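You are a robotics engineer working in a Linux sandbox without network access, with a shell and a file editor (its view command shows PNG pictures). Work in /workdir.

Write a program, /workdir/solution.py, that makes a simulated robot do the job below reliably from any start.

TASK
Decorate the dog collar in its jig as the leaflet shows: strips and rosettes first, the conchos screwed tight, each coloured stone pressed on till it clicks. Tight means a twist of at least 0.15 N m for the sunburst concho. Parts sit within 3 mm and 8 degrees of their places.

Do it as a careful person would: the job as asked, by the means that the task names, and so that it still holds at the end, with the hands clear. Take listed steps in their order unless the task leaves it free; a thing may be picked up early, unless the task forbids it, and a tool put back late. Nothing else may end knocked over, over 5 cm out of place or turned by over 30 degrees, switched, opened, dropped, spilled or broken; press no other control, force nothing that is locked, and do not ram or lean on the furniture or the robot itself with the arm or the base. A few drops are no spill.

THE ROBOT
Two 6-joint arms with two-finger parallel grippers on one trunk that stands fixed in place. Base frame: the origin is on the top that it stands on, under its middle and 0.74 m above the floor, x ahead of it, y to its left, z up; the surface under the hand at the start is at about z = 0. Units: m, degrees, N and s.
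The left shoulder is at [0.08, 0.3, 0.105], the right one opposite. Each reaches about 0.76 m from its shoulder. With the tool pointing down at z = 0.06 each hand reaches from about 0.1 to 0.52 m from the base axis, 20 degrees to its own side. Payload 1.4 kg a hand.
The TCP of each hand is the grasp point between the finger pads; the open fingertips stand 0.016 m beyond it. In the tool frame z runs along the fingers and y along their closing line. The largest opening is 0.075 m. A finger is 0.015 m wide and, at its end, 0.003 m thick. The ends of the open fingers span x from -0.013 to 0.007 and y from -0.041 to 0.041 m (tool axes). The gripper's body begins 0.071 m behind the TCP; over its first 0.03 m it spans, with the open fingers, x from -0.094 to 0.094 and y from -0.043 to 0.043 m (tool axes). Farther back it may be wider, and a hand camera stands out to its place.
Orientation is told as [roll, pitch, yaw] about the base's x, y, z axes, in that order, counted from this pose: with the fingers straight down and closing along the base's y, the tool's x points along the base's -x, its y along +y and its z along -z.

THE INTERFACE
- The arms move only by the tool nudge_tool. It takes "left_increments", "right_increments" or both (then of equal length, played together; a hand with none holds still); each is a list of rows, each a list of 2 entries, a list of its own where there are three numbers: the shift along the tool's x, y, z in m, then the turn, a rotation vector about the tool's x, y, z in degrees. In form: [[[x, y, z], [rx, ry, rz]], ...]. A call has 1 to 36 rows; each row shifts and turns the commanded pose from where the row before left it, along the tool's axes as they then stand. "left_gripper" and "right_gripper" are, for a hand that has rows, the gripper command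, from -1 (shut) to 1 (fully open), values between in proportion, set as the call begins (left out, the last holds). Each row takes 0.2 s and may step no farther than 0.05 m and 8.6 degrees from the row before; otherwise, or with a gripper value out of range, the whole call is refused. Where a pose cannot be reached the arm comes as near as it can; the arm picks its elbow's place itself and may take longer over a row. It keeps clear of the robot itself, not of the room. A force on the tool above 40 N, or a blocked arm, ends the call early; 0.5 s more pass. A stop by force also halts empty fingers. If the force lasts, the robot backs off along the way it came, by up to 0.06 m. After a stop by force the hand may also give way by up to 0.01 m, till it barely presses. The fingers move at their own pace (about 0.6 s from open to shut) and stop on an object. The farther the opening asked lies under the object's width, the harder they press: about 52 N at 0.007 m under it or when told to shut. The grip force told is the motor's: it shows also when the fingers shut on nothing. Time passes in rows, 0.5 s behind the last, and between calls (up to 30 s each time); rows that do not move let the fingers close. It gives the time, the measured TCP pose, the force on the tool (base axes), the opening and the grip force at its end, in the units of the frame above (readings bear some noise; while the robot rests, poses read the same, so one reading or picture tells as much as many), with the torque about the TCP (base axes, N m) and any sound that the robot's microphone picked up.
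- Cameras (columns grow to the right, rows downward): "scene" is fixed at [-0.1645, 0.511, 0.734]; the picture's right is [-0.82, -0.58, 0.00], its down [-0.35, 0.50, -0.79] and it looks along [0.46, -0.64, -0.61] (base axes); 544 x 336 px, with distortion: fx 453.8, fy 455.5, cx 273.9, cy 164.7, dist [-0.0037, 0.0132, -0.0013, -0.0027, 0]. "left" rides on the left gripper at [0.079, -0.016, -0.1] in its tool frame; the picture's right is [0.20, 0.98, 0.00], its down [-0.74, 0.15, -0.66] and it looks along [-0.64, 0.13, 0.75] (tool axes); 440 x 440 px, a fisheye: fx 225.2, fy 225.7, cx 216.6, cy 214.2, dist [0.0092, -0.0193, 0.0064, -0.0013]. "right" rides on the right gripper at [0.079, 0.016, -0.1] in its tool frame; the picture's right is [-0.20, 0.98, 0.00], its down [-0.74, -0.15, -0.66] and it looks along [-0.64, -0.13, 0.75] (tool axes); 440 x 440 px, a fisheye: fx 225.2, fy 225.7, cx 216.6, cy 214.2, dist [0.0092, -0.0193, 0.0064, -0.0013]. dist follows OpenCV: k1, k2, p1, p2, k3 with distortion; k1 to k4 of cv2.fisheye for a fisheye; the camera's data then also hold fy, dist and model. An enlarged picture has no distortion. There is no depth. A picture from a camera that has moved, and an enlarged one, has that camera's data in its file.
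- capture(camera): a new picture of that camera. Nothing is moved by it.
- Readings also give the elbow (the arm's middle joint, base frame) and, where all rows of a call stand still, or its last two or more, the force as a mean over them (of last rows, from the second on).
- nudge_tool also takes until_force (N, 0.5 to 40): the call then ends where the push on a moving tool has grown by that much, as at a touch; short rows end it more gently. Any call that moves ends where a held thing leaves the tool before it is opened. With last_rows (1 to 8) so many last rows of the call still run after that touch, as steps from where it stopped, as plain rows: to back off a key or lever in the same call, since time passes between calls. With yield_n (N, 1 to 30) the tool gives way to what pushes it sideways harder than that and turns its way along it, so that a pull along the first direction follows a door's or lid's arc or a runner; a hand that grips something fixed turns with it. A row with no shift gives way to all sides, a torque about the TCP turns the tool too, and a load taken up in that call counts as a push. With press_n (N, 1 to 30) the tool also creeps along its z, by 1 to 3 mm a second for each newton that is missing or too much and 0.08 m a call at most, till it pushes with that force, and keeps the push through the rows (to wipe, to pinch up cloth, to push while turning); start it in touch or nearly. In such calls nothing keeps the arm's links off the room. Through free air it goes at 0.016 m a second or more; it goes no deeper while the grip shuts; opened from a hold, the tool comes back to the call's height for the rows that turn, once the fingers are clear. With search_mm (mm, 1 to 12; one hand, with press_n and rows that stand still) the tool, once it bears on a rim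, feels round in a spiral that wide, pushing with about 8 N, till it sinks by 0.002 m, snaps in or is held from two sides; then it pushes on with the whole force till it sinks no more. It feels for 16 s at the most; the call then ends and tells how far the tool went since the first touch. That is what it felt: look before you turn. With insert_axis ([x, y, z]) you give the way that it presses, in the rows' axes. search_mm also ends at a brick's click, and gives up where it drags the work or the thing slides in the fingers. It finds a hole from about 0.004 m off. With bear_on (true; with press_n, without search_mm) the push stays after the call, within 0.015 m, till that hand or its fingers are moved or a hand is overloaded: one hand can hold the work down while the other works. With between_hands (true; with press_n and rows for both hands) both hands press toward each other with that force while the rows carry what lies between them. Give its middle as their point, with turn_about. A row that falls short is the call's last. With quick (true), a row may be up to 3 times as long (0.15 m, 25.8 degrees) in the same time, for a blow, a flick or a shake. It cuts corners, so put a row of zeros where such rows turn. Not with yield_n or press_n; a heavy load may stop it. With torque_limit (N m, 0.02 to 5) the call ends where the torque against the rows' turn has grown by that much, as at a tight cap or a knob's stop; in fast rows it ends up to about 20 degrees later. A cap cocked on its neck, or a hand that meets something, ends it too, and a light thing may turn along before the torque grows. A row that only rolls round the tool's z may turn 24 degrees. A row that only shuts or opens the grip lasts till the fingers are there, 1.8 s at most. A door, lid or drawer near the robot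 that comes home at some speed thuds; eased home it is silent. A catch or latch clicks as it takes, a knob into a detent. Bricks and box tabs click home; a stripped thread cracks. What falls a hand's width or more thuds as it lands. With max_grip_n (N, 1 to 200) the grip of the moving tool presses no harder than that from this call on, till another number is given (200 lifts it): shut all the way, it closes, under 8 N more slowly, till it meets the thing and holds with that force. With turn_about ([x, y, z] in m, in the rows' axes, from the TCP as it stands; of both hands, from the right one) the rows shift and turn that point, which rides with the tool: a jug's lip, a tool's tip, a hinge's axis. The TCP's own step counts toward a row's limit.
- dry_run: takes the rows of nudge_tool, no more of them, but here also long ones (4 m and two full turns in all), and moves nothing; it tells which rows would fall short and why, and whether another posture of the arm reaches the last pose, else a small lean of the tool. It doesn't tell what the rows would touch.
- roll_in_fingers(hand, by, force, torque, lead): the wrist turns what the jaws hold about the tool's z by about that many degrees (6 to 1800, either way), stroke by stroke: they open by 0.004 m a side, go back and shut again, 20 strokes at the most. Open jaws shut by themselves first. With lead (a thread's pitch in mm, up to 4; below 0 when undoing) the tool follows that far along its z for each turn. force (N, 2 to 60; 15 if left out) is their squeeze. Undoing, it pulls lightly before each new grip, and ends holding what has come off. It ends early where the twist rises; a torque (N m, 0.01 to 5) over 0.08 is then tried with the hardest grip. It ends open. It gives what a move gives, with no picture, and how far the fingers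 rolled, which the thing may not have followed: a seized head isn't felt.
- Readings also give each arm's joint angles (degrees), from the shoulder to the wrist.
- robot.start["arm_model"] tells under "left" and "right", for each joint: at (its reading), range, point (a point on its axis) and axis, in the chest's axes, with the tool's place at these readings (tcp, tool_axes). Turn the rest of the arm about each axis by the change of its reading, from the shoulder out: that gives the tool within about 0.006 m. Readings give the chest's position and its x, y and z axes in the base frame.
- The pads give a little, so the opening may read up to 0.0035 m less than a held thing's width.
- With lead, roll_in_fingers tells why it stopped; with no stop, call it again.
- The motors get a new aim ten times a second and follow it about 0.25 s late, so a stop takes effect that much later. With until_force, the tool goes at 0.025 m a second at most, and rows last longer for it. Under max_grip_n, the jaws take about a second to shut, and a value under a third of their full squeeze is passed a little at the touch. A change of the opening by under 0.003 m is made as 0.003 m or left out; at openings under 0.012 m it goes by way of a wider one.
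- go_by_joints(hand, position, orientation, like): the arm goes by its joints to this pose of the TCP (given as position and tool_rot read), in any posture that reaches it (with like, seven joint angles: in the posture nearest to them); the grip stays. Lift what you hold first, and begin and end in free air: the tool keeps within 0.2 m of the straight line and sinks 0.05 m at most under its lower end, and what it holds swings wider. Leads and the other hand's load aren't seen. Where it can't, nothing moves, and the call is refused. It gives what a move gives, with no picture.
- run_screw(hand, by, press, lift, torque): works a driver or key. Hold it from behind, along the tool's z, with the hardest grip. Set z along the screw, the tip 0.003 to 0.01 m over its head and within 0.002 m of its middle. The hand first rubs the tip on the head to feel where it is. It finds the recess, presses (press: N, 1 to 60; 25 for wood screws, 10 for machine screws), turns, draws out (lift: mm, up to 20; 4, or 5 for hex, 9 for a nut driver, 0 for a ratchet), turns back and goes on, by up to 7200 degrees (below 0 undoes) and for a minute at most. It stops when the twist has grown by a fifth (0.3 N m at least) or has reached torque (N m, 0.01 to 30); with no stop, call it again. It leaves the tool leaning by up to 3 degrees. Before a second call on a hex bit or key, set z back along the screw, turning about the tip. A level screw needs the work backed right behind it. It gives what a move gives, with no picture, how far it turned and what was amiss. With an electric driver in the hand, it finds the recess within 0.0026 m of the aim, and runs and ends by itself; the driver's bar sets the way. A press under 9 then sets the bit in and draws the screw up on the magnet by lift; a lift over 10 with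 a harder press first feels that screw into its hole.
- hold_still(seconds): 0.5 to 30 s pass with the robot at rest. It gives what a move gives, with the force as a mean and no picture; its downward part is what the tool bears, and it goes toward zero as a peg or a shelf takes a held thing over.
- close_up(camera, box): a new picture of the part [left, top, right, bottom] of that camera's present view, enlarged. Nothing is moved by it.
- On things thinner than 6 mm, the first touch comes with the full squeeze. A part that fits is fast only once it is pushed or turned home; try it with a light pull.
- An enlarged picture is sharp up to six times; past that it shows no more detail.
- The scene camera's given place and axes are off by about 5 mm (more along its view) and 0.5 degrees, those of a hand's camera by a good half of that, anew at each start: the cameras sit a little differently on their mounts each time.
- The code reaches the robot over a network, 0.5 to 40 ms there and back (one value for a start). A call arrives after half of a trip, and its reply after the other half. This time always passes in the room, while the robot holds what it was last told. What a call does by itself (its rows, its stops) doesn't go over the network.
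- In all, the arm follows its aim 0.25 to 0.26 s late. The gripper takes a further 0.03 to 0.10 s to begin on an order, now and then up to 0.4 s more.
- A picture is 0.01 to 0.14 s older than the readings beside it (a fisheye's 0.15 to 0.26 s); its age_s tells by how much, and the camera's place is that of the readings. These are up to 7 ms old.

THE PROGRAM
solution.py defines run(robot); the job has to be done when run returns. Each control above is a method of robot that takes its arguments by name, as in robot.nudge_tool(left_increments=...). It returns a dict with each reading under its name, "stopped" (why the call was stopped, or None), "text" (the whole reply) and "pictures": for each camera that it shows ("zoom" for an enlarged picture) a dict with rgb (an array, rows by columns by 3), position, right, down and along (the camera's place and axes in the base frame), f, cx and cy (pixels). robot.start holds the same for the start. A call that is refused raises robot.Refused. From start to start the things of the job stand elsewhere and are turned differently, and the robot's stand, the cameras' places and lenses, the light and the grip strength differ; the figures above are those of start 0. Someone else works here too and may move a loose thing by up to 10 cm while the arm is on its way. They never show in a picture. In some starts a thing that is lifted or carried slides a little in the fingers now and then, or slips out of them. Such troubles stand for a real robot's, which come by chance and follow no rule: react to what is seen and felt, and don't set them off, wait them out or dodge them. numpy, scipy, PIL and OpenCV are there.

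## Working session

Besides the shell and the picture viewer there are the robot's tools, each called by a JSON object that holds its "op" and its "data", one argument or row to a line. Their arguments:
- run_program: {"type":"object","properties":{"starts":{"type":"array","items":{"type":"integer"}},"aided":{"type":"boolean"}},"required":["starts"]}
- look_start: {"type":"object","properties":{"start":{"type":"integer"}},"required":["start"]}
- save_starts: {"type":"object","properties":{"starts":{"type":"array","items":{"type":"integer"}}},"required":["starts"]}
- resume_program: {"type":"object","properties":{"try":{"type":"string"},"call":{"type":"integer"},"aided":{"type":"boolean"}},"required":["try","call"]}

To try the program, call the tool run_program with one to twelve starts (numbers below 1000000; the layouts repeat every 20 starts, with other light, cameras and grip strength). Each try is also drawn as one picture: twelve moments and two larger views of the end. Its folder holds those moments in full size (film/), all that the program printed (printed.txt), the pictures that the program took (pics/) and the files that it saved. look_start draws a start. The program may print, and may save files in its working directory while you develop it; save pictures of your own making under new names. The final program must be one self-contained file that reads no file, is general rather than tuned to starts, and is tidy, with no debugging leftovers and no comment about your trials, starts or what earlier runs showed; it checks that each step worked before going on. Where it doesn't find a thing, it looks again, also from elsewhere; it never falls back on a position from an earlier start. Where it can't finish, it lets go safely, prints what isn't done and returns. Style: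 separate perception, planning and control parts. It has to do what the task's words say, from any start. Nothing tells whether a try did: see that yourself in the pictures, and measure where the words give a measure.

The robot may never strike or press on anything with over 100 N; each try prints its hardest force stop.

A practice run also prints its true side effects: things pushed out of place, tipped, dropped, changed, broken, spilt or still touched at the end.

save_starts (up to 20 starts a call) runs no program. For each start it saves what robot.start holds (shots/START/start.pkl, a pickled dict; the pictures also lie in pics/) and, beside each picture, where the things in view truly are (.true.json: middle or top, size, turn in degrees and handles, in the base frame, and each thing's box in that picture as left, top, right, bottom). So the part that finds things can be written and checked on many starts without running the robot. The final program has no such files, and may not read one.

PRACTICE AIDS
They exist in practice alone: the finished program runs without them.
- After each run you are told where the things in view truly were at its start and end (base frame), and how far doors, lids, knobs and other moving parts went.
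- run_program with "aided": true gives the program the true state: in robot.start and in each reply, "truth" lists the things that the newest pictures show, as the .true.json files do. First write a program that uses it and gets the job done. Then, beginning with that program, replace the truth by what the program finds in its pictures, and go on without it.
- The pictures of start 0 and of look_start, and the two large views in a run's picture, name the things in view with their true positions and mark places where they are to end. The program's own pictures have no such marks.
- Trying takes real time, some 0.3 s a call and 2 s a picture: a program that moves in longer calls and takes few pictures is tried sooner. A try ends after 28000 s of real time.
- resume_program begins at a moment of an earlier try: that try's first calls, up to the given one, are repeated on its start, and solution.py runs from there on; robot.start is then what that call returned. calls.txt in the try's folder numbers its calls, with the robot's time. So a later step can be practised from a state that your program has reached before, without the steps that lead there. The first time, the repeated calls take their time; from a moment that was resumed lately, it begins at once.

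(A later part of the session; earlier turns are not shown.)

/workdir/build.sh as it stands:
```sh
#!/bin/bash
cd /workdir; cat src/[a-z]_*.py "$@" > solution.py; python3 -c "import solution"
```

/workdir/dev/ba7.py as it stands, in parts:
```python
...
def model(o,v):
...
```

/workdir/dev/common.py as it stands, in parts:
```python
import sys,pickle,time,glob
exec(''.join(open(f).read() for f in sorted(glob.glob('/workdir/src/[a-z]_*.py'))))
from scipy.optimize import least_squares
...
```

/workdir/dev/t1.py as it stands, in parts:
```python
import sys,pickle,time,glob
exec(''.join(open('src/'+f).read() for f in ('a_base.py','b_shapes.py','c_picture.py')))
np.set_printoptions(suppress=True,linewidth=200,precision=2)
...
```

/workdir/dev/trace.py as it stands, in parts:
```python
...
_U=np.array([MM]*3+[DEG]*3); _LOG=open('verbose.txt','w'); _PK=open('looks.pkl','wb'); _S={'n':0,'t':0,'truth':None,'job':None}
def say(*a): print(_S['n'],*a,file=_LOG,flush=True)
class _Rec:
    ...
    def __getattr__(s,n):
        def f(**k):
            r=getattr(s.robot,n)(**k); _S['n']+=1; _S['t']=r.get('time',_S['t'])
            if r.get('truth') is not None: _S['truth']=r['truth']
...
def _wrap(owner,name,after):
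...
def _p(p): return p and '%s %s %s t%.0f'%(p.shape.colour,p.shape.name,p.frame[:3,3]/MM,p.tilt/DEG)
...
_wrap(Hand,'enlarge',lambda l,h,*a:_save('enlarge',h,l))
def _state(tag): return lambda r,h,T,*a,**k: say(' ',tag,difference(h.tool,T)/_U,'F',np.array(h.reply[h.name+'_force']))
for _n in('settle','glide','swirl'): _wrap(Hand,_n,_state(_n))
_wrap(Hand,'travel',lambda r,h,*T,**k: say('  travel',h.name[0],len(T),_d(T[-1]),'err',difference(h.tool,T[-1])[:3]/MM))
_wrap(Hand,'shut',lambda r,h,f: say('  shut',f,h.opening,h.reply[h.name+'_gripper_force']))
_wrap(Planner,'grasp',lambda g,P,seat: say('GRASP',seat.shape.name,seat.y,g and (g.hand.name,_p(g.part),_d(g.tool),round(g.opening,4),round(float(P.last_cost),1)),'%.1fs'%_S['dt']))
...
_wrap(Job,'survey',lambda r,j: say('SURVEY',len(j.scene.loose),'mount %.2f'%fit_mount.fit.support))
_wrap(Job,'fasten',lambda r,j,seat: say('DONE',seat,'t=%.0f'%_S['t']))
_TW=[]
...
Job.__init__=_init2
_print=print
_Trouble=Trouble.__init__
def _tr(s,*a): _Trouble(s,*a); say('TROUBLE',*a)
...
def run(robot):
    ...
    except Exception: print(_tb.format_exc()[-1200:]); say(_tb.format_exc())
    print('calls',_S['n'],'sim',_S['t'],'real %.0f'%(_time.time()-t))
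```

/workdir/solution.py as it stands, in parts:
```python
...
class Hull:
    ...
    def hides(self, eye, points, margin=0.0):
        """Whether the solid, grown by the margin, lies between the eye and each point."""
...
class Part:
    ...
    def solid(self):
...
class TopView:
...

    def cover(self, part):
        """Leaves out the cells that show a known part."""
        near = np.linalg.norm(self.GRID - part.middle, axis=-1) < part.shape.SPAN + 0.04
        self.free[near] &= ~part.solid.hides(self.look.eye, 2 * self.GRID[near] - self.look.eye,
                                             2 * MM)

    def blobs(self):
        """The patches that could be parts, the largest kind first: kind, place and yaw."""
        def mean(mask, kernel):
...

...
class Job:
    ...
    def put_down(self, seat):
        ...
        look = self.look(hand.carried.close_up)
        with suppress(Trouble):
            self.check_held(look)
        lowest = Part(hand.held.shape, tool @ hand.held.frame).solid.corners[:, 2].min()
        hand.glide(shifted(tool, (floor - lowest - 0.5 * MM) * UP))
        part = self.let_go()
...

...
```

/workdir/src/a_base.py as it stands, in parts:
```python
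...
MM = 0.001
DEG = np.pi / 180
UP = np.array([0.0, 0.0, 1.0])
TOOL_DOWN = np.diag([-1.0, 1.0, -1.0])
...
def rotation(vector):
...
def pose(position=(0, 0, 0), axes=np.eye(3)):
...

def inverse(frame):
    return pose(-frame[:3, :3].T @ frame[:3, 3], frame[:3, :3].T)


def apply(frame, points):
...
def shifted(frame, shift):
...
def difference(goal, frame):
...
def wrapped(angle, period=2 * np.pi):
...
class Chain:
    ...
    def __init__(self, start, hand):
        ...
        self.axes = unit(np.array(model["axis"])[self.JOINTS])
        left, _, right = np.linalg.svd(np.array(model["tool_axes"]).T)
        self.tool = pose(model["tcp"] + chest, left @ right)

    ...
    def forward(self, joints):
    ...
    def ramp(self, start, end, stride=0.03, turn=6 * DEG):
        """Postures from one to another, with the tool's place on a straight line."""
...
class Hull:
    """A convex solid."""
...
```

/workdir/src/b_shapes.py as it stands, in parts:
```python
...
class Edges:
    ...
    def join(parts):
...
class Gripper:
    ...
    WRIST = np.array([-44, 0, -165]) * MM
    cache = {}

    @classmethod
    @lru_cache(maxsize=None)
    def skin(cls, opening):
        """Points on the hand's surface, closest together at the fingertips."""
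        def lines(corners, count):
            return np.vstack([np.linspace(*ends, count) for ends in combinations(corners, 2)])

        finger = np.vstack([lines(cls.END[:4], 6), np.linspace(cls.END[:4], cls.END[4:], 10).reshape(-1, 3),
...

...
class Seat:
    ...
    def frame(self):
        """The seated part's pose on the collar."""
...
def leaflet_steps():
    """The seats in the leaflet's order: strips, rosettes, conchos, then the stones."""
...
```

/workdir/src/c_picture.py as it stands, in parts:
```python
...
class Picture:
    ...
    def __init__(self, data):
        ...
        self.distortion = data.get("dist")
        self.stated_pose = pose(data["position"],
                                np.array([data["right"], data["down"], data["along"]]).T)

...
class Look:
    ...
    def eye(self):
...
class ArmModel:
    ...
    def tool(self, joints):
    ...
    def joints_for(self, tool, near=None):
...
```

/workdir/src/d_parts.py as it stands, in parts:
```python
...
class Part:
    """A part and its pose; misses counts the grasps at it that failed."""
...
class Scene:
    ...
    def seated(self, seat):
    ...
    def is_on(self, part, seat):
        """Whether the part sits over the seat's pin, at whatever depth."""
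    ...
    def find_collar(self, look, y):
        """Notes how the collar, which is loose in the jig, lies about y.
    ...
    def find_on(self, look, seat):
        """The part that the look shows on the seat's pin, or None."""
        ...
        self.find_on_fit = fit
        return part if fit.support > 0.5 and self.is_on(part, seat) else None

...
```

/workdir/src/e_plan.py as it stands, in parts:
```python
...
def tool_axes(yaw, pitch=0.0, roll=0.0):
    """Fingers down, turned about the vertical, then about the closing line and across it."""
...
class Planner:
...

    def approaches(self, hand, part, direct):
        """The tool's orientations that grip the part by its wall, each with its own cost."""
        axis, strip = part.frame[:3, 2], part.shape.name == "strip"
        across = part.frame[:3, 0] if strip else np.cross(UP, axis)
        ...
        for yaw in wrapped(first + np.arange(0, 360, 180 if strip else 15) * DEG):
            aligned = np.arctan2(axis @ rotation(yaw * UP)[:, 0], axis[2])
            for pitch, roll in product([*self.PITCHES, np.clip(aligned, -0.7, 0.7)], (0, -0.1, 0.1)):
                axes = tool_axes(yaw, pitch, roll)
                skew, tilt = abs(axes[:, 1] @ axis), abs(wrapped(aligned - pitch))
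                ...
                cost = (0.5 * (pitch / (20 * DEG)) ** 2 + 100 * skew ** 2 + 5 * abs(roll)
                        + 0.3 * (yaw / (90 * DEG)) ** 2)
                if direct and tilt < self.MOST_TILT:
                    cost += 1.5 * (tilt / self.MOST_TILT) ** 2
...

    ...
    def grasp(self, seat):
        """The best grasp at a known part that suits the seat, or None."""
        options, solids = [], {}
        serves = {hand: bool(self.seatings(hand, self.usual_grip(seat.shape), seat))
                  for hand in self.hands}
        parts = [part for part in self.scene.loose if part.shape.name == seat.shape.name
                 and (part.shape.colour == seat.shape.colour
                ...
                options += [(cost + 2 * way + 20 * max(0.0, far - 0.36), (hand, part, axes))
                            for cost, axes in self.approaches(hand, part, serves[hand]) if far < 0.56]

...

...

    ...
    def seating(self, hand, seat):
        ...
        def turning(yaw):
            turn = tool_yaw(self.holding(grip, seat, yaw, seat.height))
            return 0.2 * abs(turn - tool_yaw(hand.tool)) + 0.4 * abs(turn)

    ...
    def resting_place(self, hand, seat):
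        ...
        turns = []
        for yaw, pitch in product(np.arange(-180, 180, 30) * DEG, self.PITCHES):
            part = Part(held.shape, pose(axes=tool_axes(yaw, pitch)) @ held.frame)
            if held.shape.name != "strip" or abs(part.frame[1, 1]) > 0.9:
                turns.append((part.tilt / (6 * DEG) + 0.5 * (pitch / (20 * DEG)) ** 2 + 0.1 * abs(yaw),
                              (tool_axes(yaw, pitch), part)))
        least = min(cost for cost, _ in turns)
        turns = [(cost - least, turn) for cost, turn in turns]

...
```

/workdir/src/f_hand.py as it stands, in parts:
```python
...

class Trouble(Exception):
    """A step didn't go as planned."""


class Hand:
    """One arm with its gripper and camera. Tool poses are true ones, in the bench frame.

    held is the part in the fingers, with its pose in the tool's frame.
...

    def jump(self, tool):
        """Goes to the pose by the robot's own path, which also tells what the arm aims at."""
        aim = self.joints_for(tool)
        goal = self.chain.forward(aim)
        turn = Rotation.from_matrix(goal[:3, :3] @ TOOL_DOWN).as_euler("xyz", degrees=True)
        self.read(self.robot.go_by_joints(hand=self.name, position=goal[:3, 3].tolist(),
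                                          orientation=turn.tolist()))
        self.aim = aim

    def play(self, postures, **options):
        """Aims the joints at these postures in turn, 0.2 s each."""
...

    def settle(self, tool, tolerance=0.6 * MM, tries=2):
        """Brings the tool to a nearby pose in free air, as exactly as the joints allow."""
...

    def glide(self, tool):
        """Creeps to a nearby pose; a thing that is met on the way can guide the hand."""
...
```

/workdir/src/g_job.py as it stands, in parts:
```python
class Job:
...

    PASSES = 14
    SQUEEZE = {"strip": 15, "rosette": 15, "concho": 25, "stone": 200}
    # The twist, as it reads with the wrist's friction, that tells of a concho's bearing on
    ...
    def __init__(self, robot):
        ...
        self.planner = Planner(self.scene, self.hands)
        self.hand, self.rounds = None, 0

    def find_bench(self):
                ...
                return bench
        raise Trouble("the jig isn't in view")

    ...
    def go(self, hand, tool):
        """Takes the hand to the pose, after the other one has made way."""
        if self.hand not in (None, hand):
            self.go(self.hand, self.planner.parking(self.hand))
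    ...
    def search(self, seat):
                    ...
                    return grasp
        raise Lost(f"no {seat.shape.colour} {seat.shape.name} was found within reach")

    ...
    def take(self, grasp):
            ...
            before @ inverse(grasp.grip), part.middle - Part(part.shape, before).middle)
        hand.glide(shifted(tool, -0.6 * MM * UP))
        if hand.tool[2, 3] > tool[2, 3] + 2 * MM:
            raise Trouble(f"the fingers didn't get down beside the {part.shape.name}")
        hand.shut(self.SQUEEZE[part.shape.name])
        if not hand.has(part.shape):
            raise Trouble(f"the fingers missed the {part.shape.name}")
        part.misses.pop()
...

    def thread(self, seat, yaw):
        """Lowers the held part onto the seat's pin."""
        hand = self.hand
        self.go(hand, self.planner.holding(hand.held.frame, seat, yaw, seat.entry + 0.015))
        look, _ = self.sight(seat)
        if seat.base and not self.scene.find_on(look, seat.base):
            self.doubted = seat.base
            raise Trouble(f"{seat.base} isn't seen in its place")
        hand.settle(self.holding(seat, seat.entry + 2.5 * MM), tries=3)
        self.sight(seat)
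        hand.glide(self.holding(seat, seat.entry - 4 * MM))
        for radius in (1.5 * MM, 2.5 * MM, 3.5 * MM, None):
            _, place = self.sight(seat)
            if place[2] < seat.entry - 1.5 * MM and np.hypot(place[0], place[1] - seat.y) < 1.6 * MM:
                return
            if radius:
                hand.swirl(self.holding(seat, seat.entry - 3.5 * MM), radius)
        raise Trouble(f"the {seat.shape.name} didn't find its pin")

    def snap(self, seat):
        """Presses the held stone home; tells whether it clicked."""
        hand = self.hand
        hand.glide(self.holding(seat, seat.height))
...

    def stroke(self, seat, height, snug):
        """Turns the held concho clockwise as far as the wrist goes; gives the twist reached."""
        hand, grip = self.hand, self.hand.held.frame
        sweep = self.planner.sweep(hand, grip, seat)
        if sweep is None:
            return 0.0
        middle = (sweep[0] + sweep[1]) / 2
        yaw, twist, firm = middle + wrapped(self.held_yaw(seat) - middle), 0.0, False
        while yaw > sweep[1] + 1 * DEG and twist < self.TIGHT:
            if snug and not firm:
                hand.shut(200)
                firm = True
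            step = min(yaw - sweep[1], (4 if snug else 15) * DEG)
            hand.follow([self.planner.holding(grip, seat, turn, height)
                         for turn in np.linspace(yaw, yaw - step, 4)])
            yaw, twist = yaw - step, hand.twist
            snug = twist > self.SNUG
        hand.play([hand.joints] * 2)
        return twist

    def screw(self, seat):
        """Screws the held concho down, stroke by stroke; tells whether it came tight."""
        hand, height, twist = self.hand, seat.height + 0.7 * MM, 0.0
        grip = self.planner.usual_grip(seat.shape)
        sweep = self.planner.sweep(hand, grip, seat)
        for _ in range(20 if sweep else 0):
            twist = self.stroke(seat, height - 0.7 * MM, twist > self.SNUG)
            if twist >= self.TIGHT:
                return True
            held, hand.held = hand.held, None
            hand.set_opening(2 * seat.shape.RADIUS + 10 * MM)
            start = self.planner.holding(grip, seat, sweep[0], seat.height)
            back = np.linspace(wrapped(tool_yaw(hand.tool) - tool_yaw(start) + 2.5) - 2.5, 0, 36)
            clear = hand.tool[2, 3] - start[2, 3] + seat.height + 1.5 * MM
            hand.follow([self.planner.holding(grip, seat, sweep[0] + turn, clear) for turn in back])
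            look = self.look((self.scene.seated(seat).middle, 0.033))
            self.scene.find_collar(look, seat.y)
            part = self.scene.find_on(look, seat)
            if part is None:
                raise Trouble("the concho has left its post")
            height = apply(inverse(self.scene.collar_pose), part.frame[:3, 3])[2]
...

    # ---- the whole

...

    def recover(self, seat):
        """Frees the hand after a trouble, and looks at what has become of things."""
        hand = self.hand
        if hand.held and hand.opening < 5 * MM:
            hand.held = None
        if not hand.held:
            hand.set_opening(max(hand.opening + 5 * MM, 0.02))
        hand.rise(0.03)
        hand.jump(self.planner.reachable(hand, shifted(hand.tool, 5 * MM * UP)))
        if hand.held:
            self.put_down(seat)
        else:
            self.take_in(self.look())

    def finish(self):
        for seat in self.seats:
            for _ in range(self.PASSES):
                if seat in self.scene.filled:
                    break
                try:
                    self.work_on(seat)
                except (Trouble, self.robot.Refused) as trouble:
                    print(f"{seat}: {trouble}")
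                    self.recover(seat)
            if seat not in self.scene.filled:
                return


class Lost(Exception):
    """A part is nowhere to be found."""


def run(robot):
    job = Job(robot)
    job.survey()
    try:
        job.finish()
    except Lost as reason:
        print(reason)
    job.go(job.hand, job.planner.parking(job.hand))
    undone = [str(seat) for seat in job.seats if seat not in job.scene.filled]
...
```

```bash
cd /workdir && cat > dev/sub.py <<'EOF'
def sub(path,old,new,count=1):
    path='/workdir/src/'+{'a':'a_base','b':'b_shapes','c':'c_picture','d':'d_parts','e':'e_plan','f':'f_hand','g':'g_job'}[path]+'.py' if len(path)==1 else path
    s=open(path).read(); assert old in s,(path,old[:70]); open(path,'w').write(s.replace(old,new,count))
def between(path,start,end,new):
    path='/workdir/src/'+{'a':'a_base','b':'b_shapes','c':'c_picture','d':'d_parts','e':'e_plan','f':'f_hand','g':'g_job'}[path]+'.py' if len(path)==1 else path
    s=open(path).read(); a=s.index(start); b=s.index(end,a) if end else len(s); open(path,'w').write(s[:a]+new+s[b:])
EOF
cd dev && python3 - <<'EOF'
from sub import *
sub('a','''def inverse(frame):
    return pose(-frame[:3, :3].T @ frame[:3, 3], frame[:3, :3].T)
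''','''def squared(axes):
    """The rotation whose columns are nearest to these rounded axes."""
    left, _, right = np.linalg.svd(np.array(axes, float).T)
    return left @ right


def inverse(frame):
    return np.linalg.inv(frame)
''')
sub('a','''        left, _, right = np.linalg.svd(np.array(model["tool_axes"]).T)
        self.tool = pose(model["tcp"] + chest, left @ right)''','''        self.tool = pose(model["tcp"] + chest, squared(model["tool_axes"]))''')
sub('c','''        self.stated_pose = pose(data["position"],
                                np.array([data["right"], data["down"], data["along"]]).T)''','''        self.stated_pose = pose(data["position"],
                                squared([data["right"], data["down"], data["along"]]))''')
# gripper caches
sub('b','''    cache = {}

    @classmethod
    @lru_cache(maxsize=None)
    def skin''','''
    @classmethod
    @lru_cache(maxsize=64)
    def skin''')
between('b','''    @classmethod
    def fingers''','''    @classmethod
    def edges(cls, opening''','''    @classmethod
    @lru_cache(maxsize=64)
    def fingers(cls, opening):
        return [Hull((corners + [0, opening / 2, 0]) * [1, side, 1])
                for corners in (cls.END, cls.ROOT) for side in (-1, 1)]

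''')
# hand
sub('f','''class Trouble(Exception):
    """A step didn't go as planned."""
''','''class Trouble(Exception):
    """A step didn't go as planned; it may be tried again."""


class Hopeless(Exception):
    """The job can't be carried on."""
''')
between('f','    def jump(','    def play(','''    def jump(self, tool):
        """Goes to a nearby pose by the robot's own path, which fixes anew what the arm aims at."""
        aim = self.joints_for(tool)
        goal = self.chain.forward(aim)
        turn = Rotation.from_matrix(goal[:3, :3] @ TOOL_DOWN).as_euler("xyz", degrees=True)
        self.read(self.robot.go_by_joints(hand=self.name, position=goal[:3, 3].tolist(),
                                          orientation=turn.tolist()))
        self.aim, self.bias = aim, np.zeros(6)

''')
between('f','    def settle(','    def glide(','''    def settle(self, tool, tolerance=0.8 * MM, tries=2):
        """Brings the tool to a nearby pose in free air, as exactly as the joints allow."""
        goal = self.joints_for(tool)
        for _ in range(tries):
            self.shake_along(self.chain.ramp(self.aim, goal + self.bias, 5 * MM, 4 * DEG))
            self.bias = np.clip(self.bias + 0.4 * (goal - self.joints), -0.5 * DEG, 0.5 * DEG)
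            error = np.linalg.norm(difference(tool, self.tool)[:3])
            if error < tolerance:
                break
            if error > 4 * MM:
                self.jump(tool)

''')
# planner: parts keep their turn
sub('e','''        options, solids = [], {}
        serves = {hand: bool(self.seatings(hand, self.usual_grip(seat.shape), seat))
                  for hand in self.hands}
''','''        options, solids, usual = [], {}, self.usual_grip(seat.shape)
        at_seat = {hand: np.array([tool_yaw(self.holding(usual, seat, yaw, seat.height))
                                   for _, yaw in self.seatings(hand, usual, seat)])
                   for hand in self.hands}
''')
sub('e','for cost, axes in self.approaches(hand, part, serves[hand]) if far < 0.56]','for cost, axes in self.approaches(hand, part, at_seat[hand]) if far < 0.56]')
sub('e','''    def approaches(self, hand, part, direct):
        """The tool's orientations that grip the part by its wall, each with its own cost."""
''','''    def approaches(self, hand, part, seat_yaws):
        """The tool's orientations that grip the part by its wall, each with its own cost.

        The hand can be at the part's seat with these yaws; the less it has to turn, the better.
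        """
''')
sub('e','''            aligned = np.arctan2(axis @ rotation(yaw * UP)[:, 0], axis[2])
''','''            aligned = np.arctan2(axis @ rotation(yaw * UP)[:, 0], axis[2])
            turn = min(np.abs(wrapped(seat_yaws - yaw)), default=0.0)
''')
sub('e','''                        + 0.3 * (yaw / (90 * DEG)) ** 2)
                if direct and tilt < self.MOST_TILT:''','''                        + 0.3 * (yaw / (90 * DEG)) ** 2 + turn)
                if len(seat_yaws) and tilt < self.MOST_TILT:''')
sub('e','''            return 0.2 * abs(turn - tool_yaw(hand.tool)) + 0.4 * abs(turn)''','''            return abs(wrapped(turn - tool_yaw(hand.tool))) + 0.3 * abs(turn)''')
sub('e','''        for yaw, pitch in product(np.arange(-180, 180, 30) * DEG, self.PITCHES):
            part = Part(held.shape, pose(axes=tool_axes(yaw, pitch)) @ held.frame)
            if held.shape.name != "strip" or abs(part.frame[1, 1]) > 0.9:
                turns.append((part.tilt / (6 * DEG) + 0.5 * (pitch / (20 * DEG)) ** 2 + 0.1 * abs(yaw),
                              (tool_axes(yaw, pitch), part)))
''','''        for turn, pitch in product(np.arange(-180, 180, 22.5) * DEG, self.PITCHES):
            axes = tool_axes(tool_yaw(hand.tool) + turn, pitch)
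            part = Part(held.shape, pose(axes=axes) @ held.frame)
            if held.shape.name != "strip" or abs(part.frame[1, 1]) > 0.9:
                cost = part.tilt / (6 * DEG) + 0.5 * (pitch / (20 * DEG)) ** 2 + 0.5 * abs(turn)
                turns.append((cost, (axes, part)))
''')
# job
sub('g','''        raise Trouble("the jig isn't in view")''','''        raise Hopeless("the jig isn't in view")''')
sub('g','raise Lost(f"no','raise Hopeless(f"no')
sub('g','''        hand.glide(shifted(tool, -0.6 * MM * UP))
        if hand.tool[2, 3] > tool[2, 3] + 2 * MM:
            raise''','''        hand.glide(shifted(tool, -0.6 * MM * UP))
        short = hand.tool[2, 3] - tool[2, 3]
        if 1.2 * MM < short < 3.5 * MM:
            hand.glide(shifted(tool, -short * UP))
        if hand.tool[2, 3] > tool[2, 3] + 1.8 * MM:
            raise''')
between('g','    def thread(','    def snap(','''    def thread(self, seat, yaw):
        """Lowers the held part onto the seat's pin."""
        hand = self.hand
        self.go(hand, self.planner.holding(hand.held.frame, seat, yaw, seat.entry + 0.015))
        look, _ = self.sight(seat)
        if seat.base and not self.scene.find_on(look, seat.base):
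            self.doubted = seat.base
            raise Trouble(f"{seat.base} isn't seen in its place")
        hand.settle(self.holding(seat, seat.entry + 2.5 * MM), tries=3)
        self.sight(seat)
        hand.glide(self.holding(seat, seat.entry - 4 * MM))
        for radius in (1.5 * MM, 2.5 * MM, 3.5 * MM, None):
            _, place = self.sight(seat)
            if place[2] < seat.entry - 1.5 * MM and np.hypot(place[0], place[1] - seat.y) < 2 * MM:
                return
            if place[2] < seat.entry - 2 * MM:
                break
            if radius:
                hand.swirl(self.holding(seat, seat.entry - 3.5 * MM), radius)
        raise Trouble(f"the {seat.shape.name} didn't find its pin")

''')
between('g','    def stroke(','    # ---- the whole','''    def stroke(self, seat, height, snug):
        """Turns the held concho clockwise as far as the wrist goes; gives the twist reached.

        The nearer its height is to the seat's, the more often the twist is read.
        """
        hand, grip = self.hand, self.hand.held.frame
        sweep = self.planner.sweep(hand, grip, seat)
        if sweep is None:
            return 0.0
        middle = (sweep[0] + sweep[1]) / 2
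        yaw, twist, firm = middle + wrapped(self.held_yaw(seat) - middle), 0.0, False
        stride = (120 if height > seat.height + 0.9 * MM else 15) * DEG
        while yaw > sweep[1] + 1 * DEG and twist < self.TIGHT:
            if snug and not firm:
                hand.shut(200)
                firm = True
            step = min(yaw - sweep[1], 4 * DEG if snug else stride)
            turns = np.linspace(yaw, yaw - step, max(4, int(step / (5 * DEG)) + 2))
            hand.follow([self.planner.holding(grip, seat, turn, height - 0.7 * MM) for turn in turns])
            yaw, twist = yaw - step, hand.twist
            snug = twist > self.SNUG
        hand.play([hand.joints] * 2)
        return twist

    def regrip(self, seat, yaw):
        """Lets go of the concho on its post and takes it again at that yaw; gives its height."""
        hand, grip = self.hand, self.planner.usual_grip(seat.shape)
        held, hand.held = hand.held, None
        hand.set_opening(2 * seat.shape.RADIUS + 10 * MM)
        start = self.planner.holding(grip, seat, yaw, seat.height)
        back = wrapped(tool_yaw(hand.tool) - tool_yaw(start) + 2.5) - 2.5
        clear = hand.tool[2, 3] - start[2, 3] + seat.height + 1.5 * MM
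        hand.follow([self.planner.holding(grip, seat, yaw + turn, clear)
                     for turn in np.linspace(back, 0, int(abs(back) / (7 * DEG)) + 3)])
        part = self.inspect(seat)
        if part is None:
            raise Trouble("the concho isn't seen on its post")
        height = apply(inverse(self.scene.collar_pose), part.frame[:3, 3])[2]
        hand.settle(self.planner.holding(grip, seat, yaw, height), tries=1)
        hand.shut(self.SQUEEZE["concho"])
        if not hand.has(seat.shape):
            raise Trouble("the fingers missed the concho on its post")
        hand.held = Part(seat.shape, grip, held.misses)
        return height

    def screw(self, seat):
        """Screws the held concho down, stroke by stroke; tells whether it came tight."""
        sweep = self.planner.sweep(self.hand, self.planner.usual_grip(seat.shape), seat)
        height = apply(inverse(self.scene.collar_pose), self.hand.carried.frame[:3, 3])[2]
        height, twist = min(height, seat.height + 2 * MM), 0.0
        for _ in range(self.STROKES if sweep else 0):
            twist = self.stroke(seat, height, twist > self.SNUG)
            if twist >= self.TIGHT:
                return True
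            height = self.regrip(seat, sweep[0])
        return False

    def inspect(self, seat):
        """Looks at the seat; gives the part that is on its pin, or None."""
        look = self.look((self.scene.seated(seat).middle, max(seat.shape.SPAN + 10 * MM, 0.033)))
        self.scene.find_collar(look, seat.y)
        return self.scene.find_on(look, seat)

    def fasten(self, seat):
        """Takes the part that is held on its pin home, lets go, and checks that it sits."""
        hand, name, fast = self.hand, seat.shape.name, True
        try:
            if name == "concho":
                fast = self.screw(seat)
            elif name == "stone":
                fast = self.snap(seat)
            else:
                hand.glide(self.holding(seat, seat.height + 0.6 * MM))
        finally:
            if hand.held:
                self.let_go()
        part = self.inspect(seat)
        low = part and (inverse(self.scene.seated(seat).frame) @ part.frame)[2, 3] < 1.5 * MM
        if fast and (low or name == "stone"):
            self.scene.filled.append(seat)
        else:
            self.scene.loose += [part] if part else []
            raise Trouble(f"{seat} doesn't sit yet")

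''')
sub('g','    PASSES = 14\n','    PASSES, STROKES = 14, 30\n')
sub('g','self.hand, self.rounds = None, 0','self.hand, self.rounds, self.doubted = self.hands[0], 0, None')
sub('g','if self.hand not in (None, hand):','if self.hand is not hand:')
between('g','    def recover(',None,'''    def recover(self, seat):
        """Frees the hand after a trouble, and looks at what has become of things."""
        hand = self.hand
        hand.play([hand.aim] * 5)
        if hand.held and not hand.has(hand.held.shape):
            hand.held = None
        if not hand.held:
            hand.set_opening(max(hand.opening + 5 * MM, 0.02))
        if hand.tool[2, 3] < Planner.CRUISE:
            hand.rise(0.027)
        clear = self.planner.reachable(hand, shifted(hand.tool, 5 * MM * UP))
        with suppress(Trouble, self.robot.Refused):
            hand.jump(hand.tool if clear is None else clear)
        if hand.held:
            self.put_down(seat)
        else:
            self.take_in(self.look())
        if self.doubted:
            self.verify(self.doubted)

    def verify(self, seat):
        """Looks at a filled seat with empty fingers, and reopens it if its part is gone."""
        above = self.planner.holding(np.eye(4), seat, 0.0, 0.06)[:3, 3]
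        for aside in (0.0, 0.015, -0.015):
            view = self.planner.reachable(self.hand, pose(above + [0.02, aside, 0], self.hand.tool[:3, :3]))
            if view is not None:
                self.go(self.hand, view)
                if self.inspect(seat):
                    self.doubted = None
                    return
        self.doubted = None
        self.scene.filled.remove(seat)

    @property
    def open_seats(self):
        return [seat for seat in self.seats if seat not in self.scene.filled]

    def work(self):
        """Fills the seats in their order, with a limited number of passes for each."""
        passes, troubled = dict.fromkeys(self.seats, 0), False
        with suppress(Trouble, self.robot.Refused):
            self.survey()
        while self.open_seats:
            seat = self.open_seats[0]
            passes[seat] += 1
            if passes[seat] > self.PASSES:
                raise Hopeless(f"{seat} couldn't be fitted")
            try:
                if troubled:
                    self.recover(seat)
                troubled = False
                self.work_on(self.open_seats[0])
            except (Trouble, self.robot.Refused) as trouble:
                print(f"{seat}: {trouble}; trying again")
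                troubled = True

    def wind_up(self):
        """Sets down what is still held, and takes the hand clear of the bench."""
        if self.open_seats:
            with suppress(Trouble, self.robot.Refused):
                self.recover(self.open_seats[0])
        with suppress(Trouble, self.robot.Refused):
            self.go(self.hand, self.planner.parking(self.hand))


def run(robot):
    job = None
    try:
        job = Job(robot)
        job.work()
    except Hopeless as reason:
        print(f"Giving up: {reason}.")
    if job:
        job.wind_up()
    undone = job.open_seats if job else leaflet_steps()
    print("Not done: " + "; ".join(map(str, undone)) if undone else "The collar is decorated.")
''')
sub('d','return part if fit.support > 0.5 and self.is_on(part, seat) else None','return part if fit.support > 0.42 and self.is_on(part, seat) else None')
EOF
grep -n "def survey" -A 18 ../src/g_job.py | head -8
```

```text
47:    def survey(self):
48-        """Shows each hand's camera the bench and its own fingers, and finds the parts."""
49-        views = list(self.planner.views(0))
50-        for hand in self.hands:
51-            hand.jump(shifted(hand.tool, [-0.03, 0, 0]))
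52-            fingers = []
53-            for view in [view for owner, view in views if owner is hand]:
54-                self.go(hand, view)
```

```bash
cd /workdir && grep -c "discover" runs/019_start6[01]/verbose.txt; grep "discover" runs/019_start60/verbose.txt | grep None | awk '{print $3,$4,$5,$6}' | sed 's/None//' | tr '\n' ';' | cut -c1-1500; echo; awk '{print $4}' runs/019_start60/calls.txt | sort | uniq -c | head
```

```text
runs/019_start60/verbose.txt:49
runs/019_start61/verbose.txt:31
stone [245.5 129.0] ;stone [ 133.8 -151.5];stone [ 92.4 204.2];stone [71.5 63.2] ;stone [65.9 88.6] ;stone [139.8 191.5] ;stone [ 133.3 -214.0];stone [ 89.8 -226.0];stone [72.0 60.3] ;stone [ 83.4 188.3];stone [148.8 190.0] ;stone [ 150.6 -218.6];stone [ 135.6 -216.7];stone [ 137.9 -158.1];stone [ 133.4 -212.4];stone [ 133.6 -214.0];stone [ 91.8 206.7];stone [ 249.5 -281.0];stone [ 93.7 202.4];stone [137.3 193.1] ;stone [ 0.8 20.1];stone [135.2 193.8] ;concho [ 91.0 199.9];concho [ 90.3 200.4];stone [ 4.3 21.6];

    242 capture
    280 close_up
     19 go_by_joints
   1015 nudge_tool
```

```bash
cd /workdir/dev && python3 - <<'EOF'
from sub import *
between('d','    def cover(','    def blobs(','''    def cover(self, part):
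        """Leaves out the cells that show a known part."""
        near = ((np.linalg.norm(self.GRID - part.middle, axis=-1) < part.shape.SPAN + 0.04)
                & np.isin(self.colours, self.PATCHES[part.shape.name][0]))
        self.free[near] &= ~part.solid.hides(self.look.eye, 2 * self.GRID[near] - self.look.eye,
                                             2 * MM)

''')
sub('g','''        if part is None:
            raise Trouble("the concho isn't seen on its post")
        height = apply(inverse(self.scene.collar_pose), part.frame[:3, 3])[2]
        hand.settle(self.planner.holding(grip, seat, yaw, height), tries=1)
        hand.shut(self.SQUEEZE["concho"])
        if not hand.has(seat.shape):
            raise Trouble("the fingers missed the concho on its post")
        hand.held = Part(seat.shape, grip, held.misses)
''','''        self.scene.loose.append(part or left)
        if part is None:
            raise Trouble("the concho isn't seen on its post")
        height = apply(inverse(self.scene.collar_pose), part.frame[:3, 3])[2]
        hand.settle(self.planner.holding(grip, seat, yaw, height), tries=1)
        hand.shut(self.SQUEEZE["concho"])
        if not hand.has(seat.shape):
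            raise Trouble("the fingers missed the concho on its post")
        self.scene.loose.remove(part)
        hand.held = Part(seat.shape, grip, left.misses)
''')
sub('g','held, hand.held = hand.held, None\n        hand.set_opening(2 * seat.shape.RADIUS + 10','left, hand.held = hand.carried, None\n        hand.set_opening(2 * seat.shape.RADIUS + 10')
sub('g','''            self.scene.loose += [part] if part else []
''','''            self.scene.loose.append(part or self.scene.seated(seat))
''')
sub('g','''                self.go(hand, view)
                look = self.look()
                if len(fingers) < 3:''','''                with suppress(Trouble):
                    self.go(hand, view)
                look = self.look()
                if len(fingers) < 3:''')
sub('g','''        with suppress(Trouble, self.robot.Refused):
            self.survey()
''','''        self.survey()
''')
sub('g','''            hand.jump(shifted(hand.tool, [-0.03, 0, 0]))
            fingers = []''','''            with suppress(Trouble, self.robot.Refused):
                hand.jump(shifted(hand.tool, [-0.03, 0, 0]))
            fingers = []''')
T='/workdir/dev/trace.py'
sub(T,"            r=getattr(s.robot,n)(**k); _S['n']+=1; _S['t']=r.get('time',_S['t'])","            t0=_time.time(); r=getattr(s.robot,n)(**k); _S['n']+=1; c=_TIMES.setdefault(n,[0,0,0]); c[0]+=1; c[1]+=_time.time()-t0; c[2]+=r.get('time',_S['t'])-_S['t']; _S['t']=r.get('time',_S['t'])")
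sub(T,"def say(*a)","_TIMES={}; _T0=_time.time(); Job.PASSES=7\ndef say(*a)")
sub(T,"say('DONE',seat,'t=%.0f'%_S['t'])","say('DONE',seat,'t=%.0f real=%.0f'%(_S['t'],_time.time()-_T0))")
sub(T,"    print('calls',","    say('TIMES',{k:np.round(v).astype(int).tolist() for k,v in _TIMES.items()},'cpu',round(_time.process_time()))\n    print('calls',")
sub(T,"'F',np.array(h.reply[h.name+'_force']))","'F',np.array(h.reply[h.name+'_force']),'q',np.round((h.joints-h.aim)/DEG*100).astype(int).tolist(),np.round(h.bias/DEG*100).astype(int).tolist())")
sub(T,"_wrap(Hand,'shut',","_wrap(Hand,'jump',lambda r,h,T: say('  JUMP',h.name[0],difference(h.tool,T)[:3]/MM))\n_wrap(Hand,'shut',")
sub(T,"_print=print\n","def print(*a,_p=print):\n    say('PRINT',*a)\n    if 'trying again' not in str(a[0]): _p(*[str(x)[:400] for x in a])\n")
EOF
cd .. && ./build.sh dev/trace.py && python3 -c "
import ast,sys; ast.parse(open('solution.py').read())" && python3 -m pyflakes solution.py 2>&1 | head
```

```text
python3.13: No module named pyflakes
```

{"op": "run_program", "data": {
  "starts": [80,81,62,63,65,66,74,79,72,68],
  "aided": true
}}

```text
start 80: the program crashed; ended at 1 s after 1 calls; force stops 0; side effects: none; picture: runs/020_start80/film.png
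truly, at the start (base frame, m): leather overlay strip middle [0.34, 0.042, 0.018], turned -87.0 degrees; leather overlay strip middle [0.346, -0.282, 0.018], turned -90.0 degrees; leather rosette middle [0.275, -0.025, 0.018], turned -90.0 degrees; leather rosette middle [0.275, -0.315, 0.018], turned -90.0 degrees; leather rosette middle [0.275, 0.095, 0.018], turned -90.0 degrees; sunburst concho middle [0.257, 0.239, 0.005], turned 98.0 degrees; sunburst concho middle [0.235, -0.425, 0.005], turned -144.0 degrees; sunburst concho middle [0.255, -0.162, 0.013], turned 159.0 degrees; stone stud middle [0.309, -0.374, 0.006], turned -79.0 degrees; stone stud middle [0.384, -0.301, 0.006], turned -111.0 degrees; stone stud middle [0.285, -0.231, 0.014], turned -171.0 degrees; stone stud middle [0.398, -0.194, 0.006], turned -45.0 degrees; stone stud middle [0.39, -0.012, 0.006], turned 142.0 degrees; stone stud middle [0.315, 0.143, 0.01], turned 160.0 degrees; knurled pommel nut middle [0.315, 0.305, 0.011], turned 90.0 degrees; steel butt ring middle [0.32, 0.38, 0.005], turned -90.0 degrees
truly, at the end (base frame, m): leather overlay strip middle [0.34, 0.042, 0.018], turned -87.0 degrees; leather overlay strip middle [0.346, -0.282, 0.018], turned -90.0 degrees; leather rosette middle [0.275, -0.025, 0.018], turned -90.0 degrees; leather rosette middle [0.275, -0.315, 0.018], turned -90.0 degrees; leather rosette middle [0.275, 0.095, 0.018], turned -90.0 degrees; sunburst concho middle [0.257, 0.239, 0.005], turned 98.0 degrees; sunburst concho middle [0.235, -0.425, 0.005], turned -144.0 degrees; sunburst concho middle [0.255, -0.162, 0.013], turned 159.0 degrees; stone stud middle [0.309, -0.374, 0.006], turned -79.0 degrees; stone stud middle [0.384, -0.301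, 0.006], turned -111.0 degrees; stone stud middle [0.285, -0.231, 0.014], turned -171.0 degrees; stone stud middle [0.398, -0.194, 0.006], turned -45.0 degrees; stone stud middle [0.39, -0.012, 0.006], turned 142.0 degrees; stone stud middle [0.315, 0.143, 0.01], turned 160.0 degrees; knurled pommel nut middle [0.315, 0.305, 0.011], turned 90.0 degrees; steel butt ring middle [0.32, 0.38, 0.005], turned -90.0 degrees
Traceback (most recent call last):
  File "solution.py", line 2381, in run
    try: _run(_Rec(robot))
         ~~~~^^^^^^^^^^^^^
  File "solution.py", line 2311, in run
    job.work()
    ~~~~~~~~^^
  File "solution.py", line 2283, in work
    self.survey()
    ~~~~~~~~~~~^^
  File "solution.py", line 2338, in new
    t=_time.time(); r=old(*a,**k); _S['dt']=_time.time()-t; after(r,*a,**k); return r
                      ~~~^^^^^^^^
  File "solution.py", line 1981, in survey
    hand.jump(shifted(hand.tool, [-0.03, 0, 0]))
    ~~~~~~~~~^^^^^^^^^^^^^^^^^^^^^^^^^^^^^^^^^^^
  File "solution.py", line 2338, in new
    t=_time.time(); r=old(*a,**k); _S['dt']=_time.time()-t; after(r,*a,**k); return r
                                                            ~~~~~^^^^^^^^^^
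  File "solution.py", line 2353, in <lambda>
    _wrap(Hand,'jump',lambda r,h,T: say('  JUMP',h.name[0],difference(h.tool,T)[:3]/MM))
                                    ~~~^^^^^^^^^^^^^^^^^^^^^^^^^^^^^^^^^^^^^^^^^^^^^^^^
  File "solution.py", line 2324, in say
    def say(*a): print(_S['n'],*a,file=_LOG,flush=True)
                 ~~~~~^^^^^^^^^^^^^^^^^^^^^^^^^^^^^^^^^
TypeError: print() got an unexpected keyword argument 'file'

During handling of the above exception, another exception occurred:

Traceback (most recent call last):
  File "solution.py", line 2382, in run
    except Exception: print(_tb.format_exc()[-1200:]); say(_tb.format_exc())
                      ~~~~~^^^^^^^^^^^^^^^^^^^^^^^^^^
  File "solution.py", line 2373, in print
    say('PRINT',*a)
    ~~~^^^^^^^^^^^^
  File "solution.py", line 2324, in say
    def say(*a): print(_S['n'],*a,file=_LOG,flush=True)
                 ~~~~~^^^^^^^^^^^^^^^^^^^^^^^^^^^^^^^^^
TypeError: print() got an unexpected keyword argument 'file'

start 81: the program crashed; ended at 1 s after 1 calls; force stops 0; side effects: none; picture: runs/020_start81/film.png
truly, at the start (base frame, m): leather overlay strip middle [0.395, 0.209, 0.018], turned -94.0 degrees; leather overlay strip middle [0.385, -0.135, 0.018], turned -90.0 degrees; leather rosette middle [0.325, 0.125, 0.018], turned -90.0 degrees; leather rosette middle [0.325, -0.165, 0.018], turned -90.0 degrees; leather rosette middle [0.325, 0.245, 0.018], turned -90.0 degrees; sunburst concho middle [0.332, 0.358, 0.005], turned 3.0 degrees; sunburst concho middle [0.456, -0.218, 0.005], turned -40.0 degrees; sunburst concho middle [0.448, -0.139, 0.005], turned -163.0 degrees; stone stud middle [0.348, -0.026, 0.014], turned 173.0 degrees; stone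 stud middle [0.303, -0.083, 0.014], turned -3.0 degrees; stone stud middle [0.351, -0.283, 0.006], turned 166.0 degrees; stone stud middle [0.426, -0.051, 0.006], turned 78.0 degrees; stone stud middle [0.156, 0.174, 0.006], turned -171.0 degrees; stone stud middle [0.44, -0.011, 0.006], turned 160.0 degrees; knurled pommel nut middle [0.365, 0.455, 0.011], turned 90.0 degrees; leather handle ring middle [0.29, 0.475, 0.007], turned -90.0 degrees
truly, at the end (base frame, m): leather overlay strip middle [0.395, 0.209, 0.018], turned -94.0 degrees; leather overlay strip middle [0.385, -0.135, 0.018], turned -90.0 degrees; leather rosette middle [0.325, 0.125, 0.018], turned -90.0 degrees; leather rosette middle [0.325, -0.165, 0.018], turned -90.0 degrees; leather rosette middle [0.325, 0.245, 0.018], turned -90.0 degrees; sunburst concho middle [0.332, 0.358, 0.005], turned 3.0 degrees; sunburst concho middle [0.456, -0.218, 0.005], turned -40.0 degrees; sunburst concho middle [0.448, -0.139, 0.005], turned -163.0 degrees; stone stud middle [0.348, -0.026, 0.014], turned 173.0 degrees; stone stud middle [0.303, -0.083, 0.014], turned -3.0 degrees; stone stud middle [0.351, -0.283, 0.006], turned 166.0 degrees; stone stud middle [0.426, -0.051, 0.006], turned 78.0 degrees; stone stud middle [0.156, 0.174, 0.006], turned -171.0 degrees; stone stud middle [0.44, -0.011, 0.006], turned 160.0 degrees; knurled pommel nut middle [0.365, 0.455, 0.011], turned 90.0 degrees; leather handle ring middle [0.29, 0.475, 0.007], turned -90.0 degrees
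Traceback (most recent call last):
  File "solution.py", line 2381, in run
    try: _run(_Rec(robot))
         ~~~~^^^^^^^^^^^^^
  File "solution.py", line 2311, in run
    job.work()
    ~~~~~~~~^^
  File "solution.py", line 2283, in work
    self.survey()
    ~~~~~~~~~~~^^
  File "solution.py", line 2338, in new
    t=_time.time(); r=old(*a,**k); _S['dt']=_time.time()-t; after(r,*a,**k); return r
                      ~~~^^^^^^^^
  File "solution.py", line 1981, in survey
    hand.jump(shifted(hand.tool, [-0.03, 0, 0]))
    ~~~~~~~~~^^^^^^^^^^^^^^^^^^^^^^^^^^^^^^^^^^^
  File "solution.py", line 2338, in new
    t=_time.time(); r=old(*a,**k); _S['dt']=_time.time()-t; after(r,*a,**k); return r
                                                            ~~~~~^^^^^^^^^^
  File "solution.py", line 2353, in <lambda>
    _wrap(Hand,'jump',lambda r,h,T: say('  JUMP',h.name[0],difference(h.tool,T)[:3]/MM))
                                    ~~~^^^^^^^^^^^^^^^^^^^^^^^^^^^^^^^^^^^^^^^^^^^^^^^^
  File "solution.py", line 2324, in say
    def say(*a): print(_S['n'],*a,file=_LOG,flush=True)
                 ~~~~~^^^^^^^^^^^^^^^^^^^^^^^^^^^^^^^^^
TypeError: print() got an unexpected keyword argument 'file'

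During handling of the above exception, another exception occurred:

Traceback (most recent call last):
  File "solution.py", line 2382, in run
    except Exception: print(_tb.format_exc()[-1200:]); say(_tb.format_exc())
                      ~~~~~^^^^^^^^^^^^^^^^^^^^^^^^^^
  File "solution.py", line 2373, in print
    say('PRINT',*a)
    ~~~^^^^^^^^^^^^
  File "solution.py", line 2324, in say
    def say(*a): print(_S['n'],*a,file=_LOG,flush=True)
                 ~~~~~^^^^^^^^^^^^^^^^^^^^^^^^^^^^^^^^^
TypeError: print() got an unexpected keyword argument 'file'

start 62: the program crashed; ended at 1 s after 1 calls; force stops 0; side effects: none; picture: runs/020_start62/film.png
truly, at the start (base frame, m): leather overlay strip middle [0.383, 0.051, 0.014], turned -82.0 degrees; leather overlay strip middle [0.379, -0.234, 0.018], turned -83.0 degrees; leather rosette middle [0.325, 0.025, 0.018], turned -90.0 degrees; leather rosette middle [0.325, -0.265, 0.018], turned -90.0 degrees; leather rosette middle [0.325, 0.145, 0.018], turned -90.0 degrees; sunburst concho middle [0.333, 0.258, 0.005], turned -148.0 degrees; sunburst concho middle [0.341, -0.075, 0.013], turned -30.0 degrees; sunburst concho middle [0.336, -0.14, 0.013], turned -87.0 degrees; stone stud middle [0.289, -0.219, 0.006], turned 2.0 degrees; stone stud middle [0.36, -0.031, 0.014], turned -167.0 degrees; stone stud middle [0.453, 0.016, 0.006], turned -134.0 degrees; stone stud middle [0.46, 0.156, 0.006], turned 47.0 degrees; stone stud middle [0.445, -0.225, 0.006], turned -60.0 degrees; stone stud middle [0.344, -0.339, 0.006], turned 151.0 degrees; knurled pommel nut middle [0.365, 0.355, 0.011], turned 90.0 degrees; leather handle ring middle [0.29, 0.375, 0.007], turned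 -90.0 degrees
truly, at the end (base frame, m): leather overlay strip middle [0.383, 0.051, 0.014], turned -82.0 degrees; leather overlay strip middle [0.379, -0.234, 0.018], turned -83.0 degrees; leather rosette middle [0.325, 0.025, 0.018], turned -90.0 degrees; leather rosette middle [0.325, -0.265, 0.018], turned -90.0 degrees; leather rosette middle [0.325, 0.145, 0.018], turned -90.0 degrees; sunburst concho middle [0.333, 0.258, 0.005], turned -148.0 degrees; sunburst concho middle [0.341, -0.075, 0.013], turned -30.0 degrees; sunburst concho middle [0.336, -0.14, 0.013], turned -87.0 degrees; stone stud middle [0.289, -0.219, 0.006], turned 2.0 degrees; stone stud middle [0.36, -0.031, 0.014], turned -167.0 degrees; stone stud middle [0.453, 0.016, 0.006], turned -134.0 degrees; stone stud middle [0.46, 0.156, 0.006], turned 47.0 degrees; stone stud middle [0.445, -0.225, 0.006], turned -60.0 degrees; stone stud middle [0.344, -0.339, 0.006], turned 151.0 degrees; knurled pommel nut middle [0.365, 0.355, 0.011], turned 90.0 degrees; leather handle ring middle [0.29, 0.375, 0.007], turned -90.0 degrees
Traceback (most recent call last):
  File "solution.py", line 2381, in run
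    try: _run(_Rec(robot))
         ~~~~^^^^^^^^^^^^^
  File "solution.py", line 2311, in run
    job.work()
    ~~~~~~~~^^
  File "solution.py", line 2283, in work
    self.survey()
    ~~~~~~~~~~~^^
  File "solution.py", line 2338, in new
    t=_time.time(); r=old(*a,**k); _S['dt']=_time.time()-t; after(r,*a,**k); return r
                      ~~~^^^^^^^^
  File "solution.py", line 1981, in survey
    hand.jump(shifted(hand.tool, [-0.03, 0, 0]))
    ~~~~~~~~~^^^^^^^^^^^^^^^^^^^^^^^^^^^^^^^^^^^
  File "solution.py", line 2338, in new
    t=_time.time(); r=old(*a,**k); _S['dt']=_time.time()-t; after(r,*a,**k); return r
                                                            ~~~~~^^^^^^^^^^
  File "solution.py", line 2353, in <lambda>
    _wrap(Hand,'jump',lambda r,h,T: say('  JUMP',h.name[0],difference(h.tool,T)[:3]/MM))
                                    ~~~^^^^^^^^^^^^^^^^^^^^^^^^^^^^^^^^^^^^^^^^^^^^^^^^
  File "solution.py", line 2324, in say
    def say(*a): print(_S['n'],*a,file=_LOG,flush=True)
                 ~~~~~^^^^^^^^^^^^^^^^^^^^^^^^^^^^^^^^^
TypeError: print() got an unexpected keyword argument 'file'

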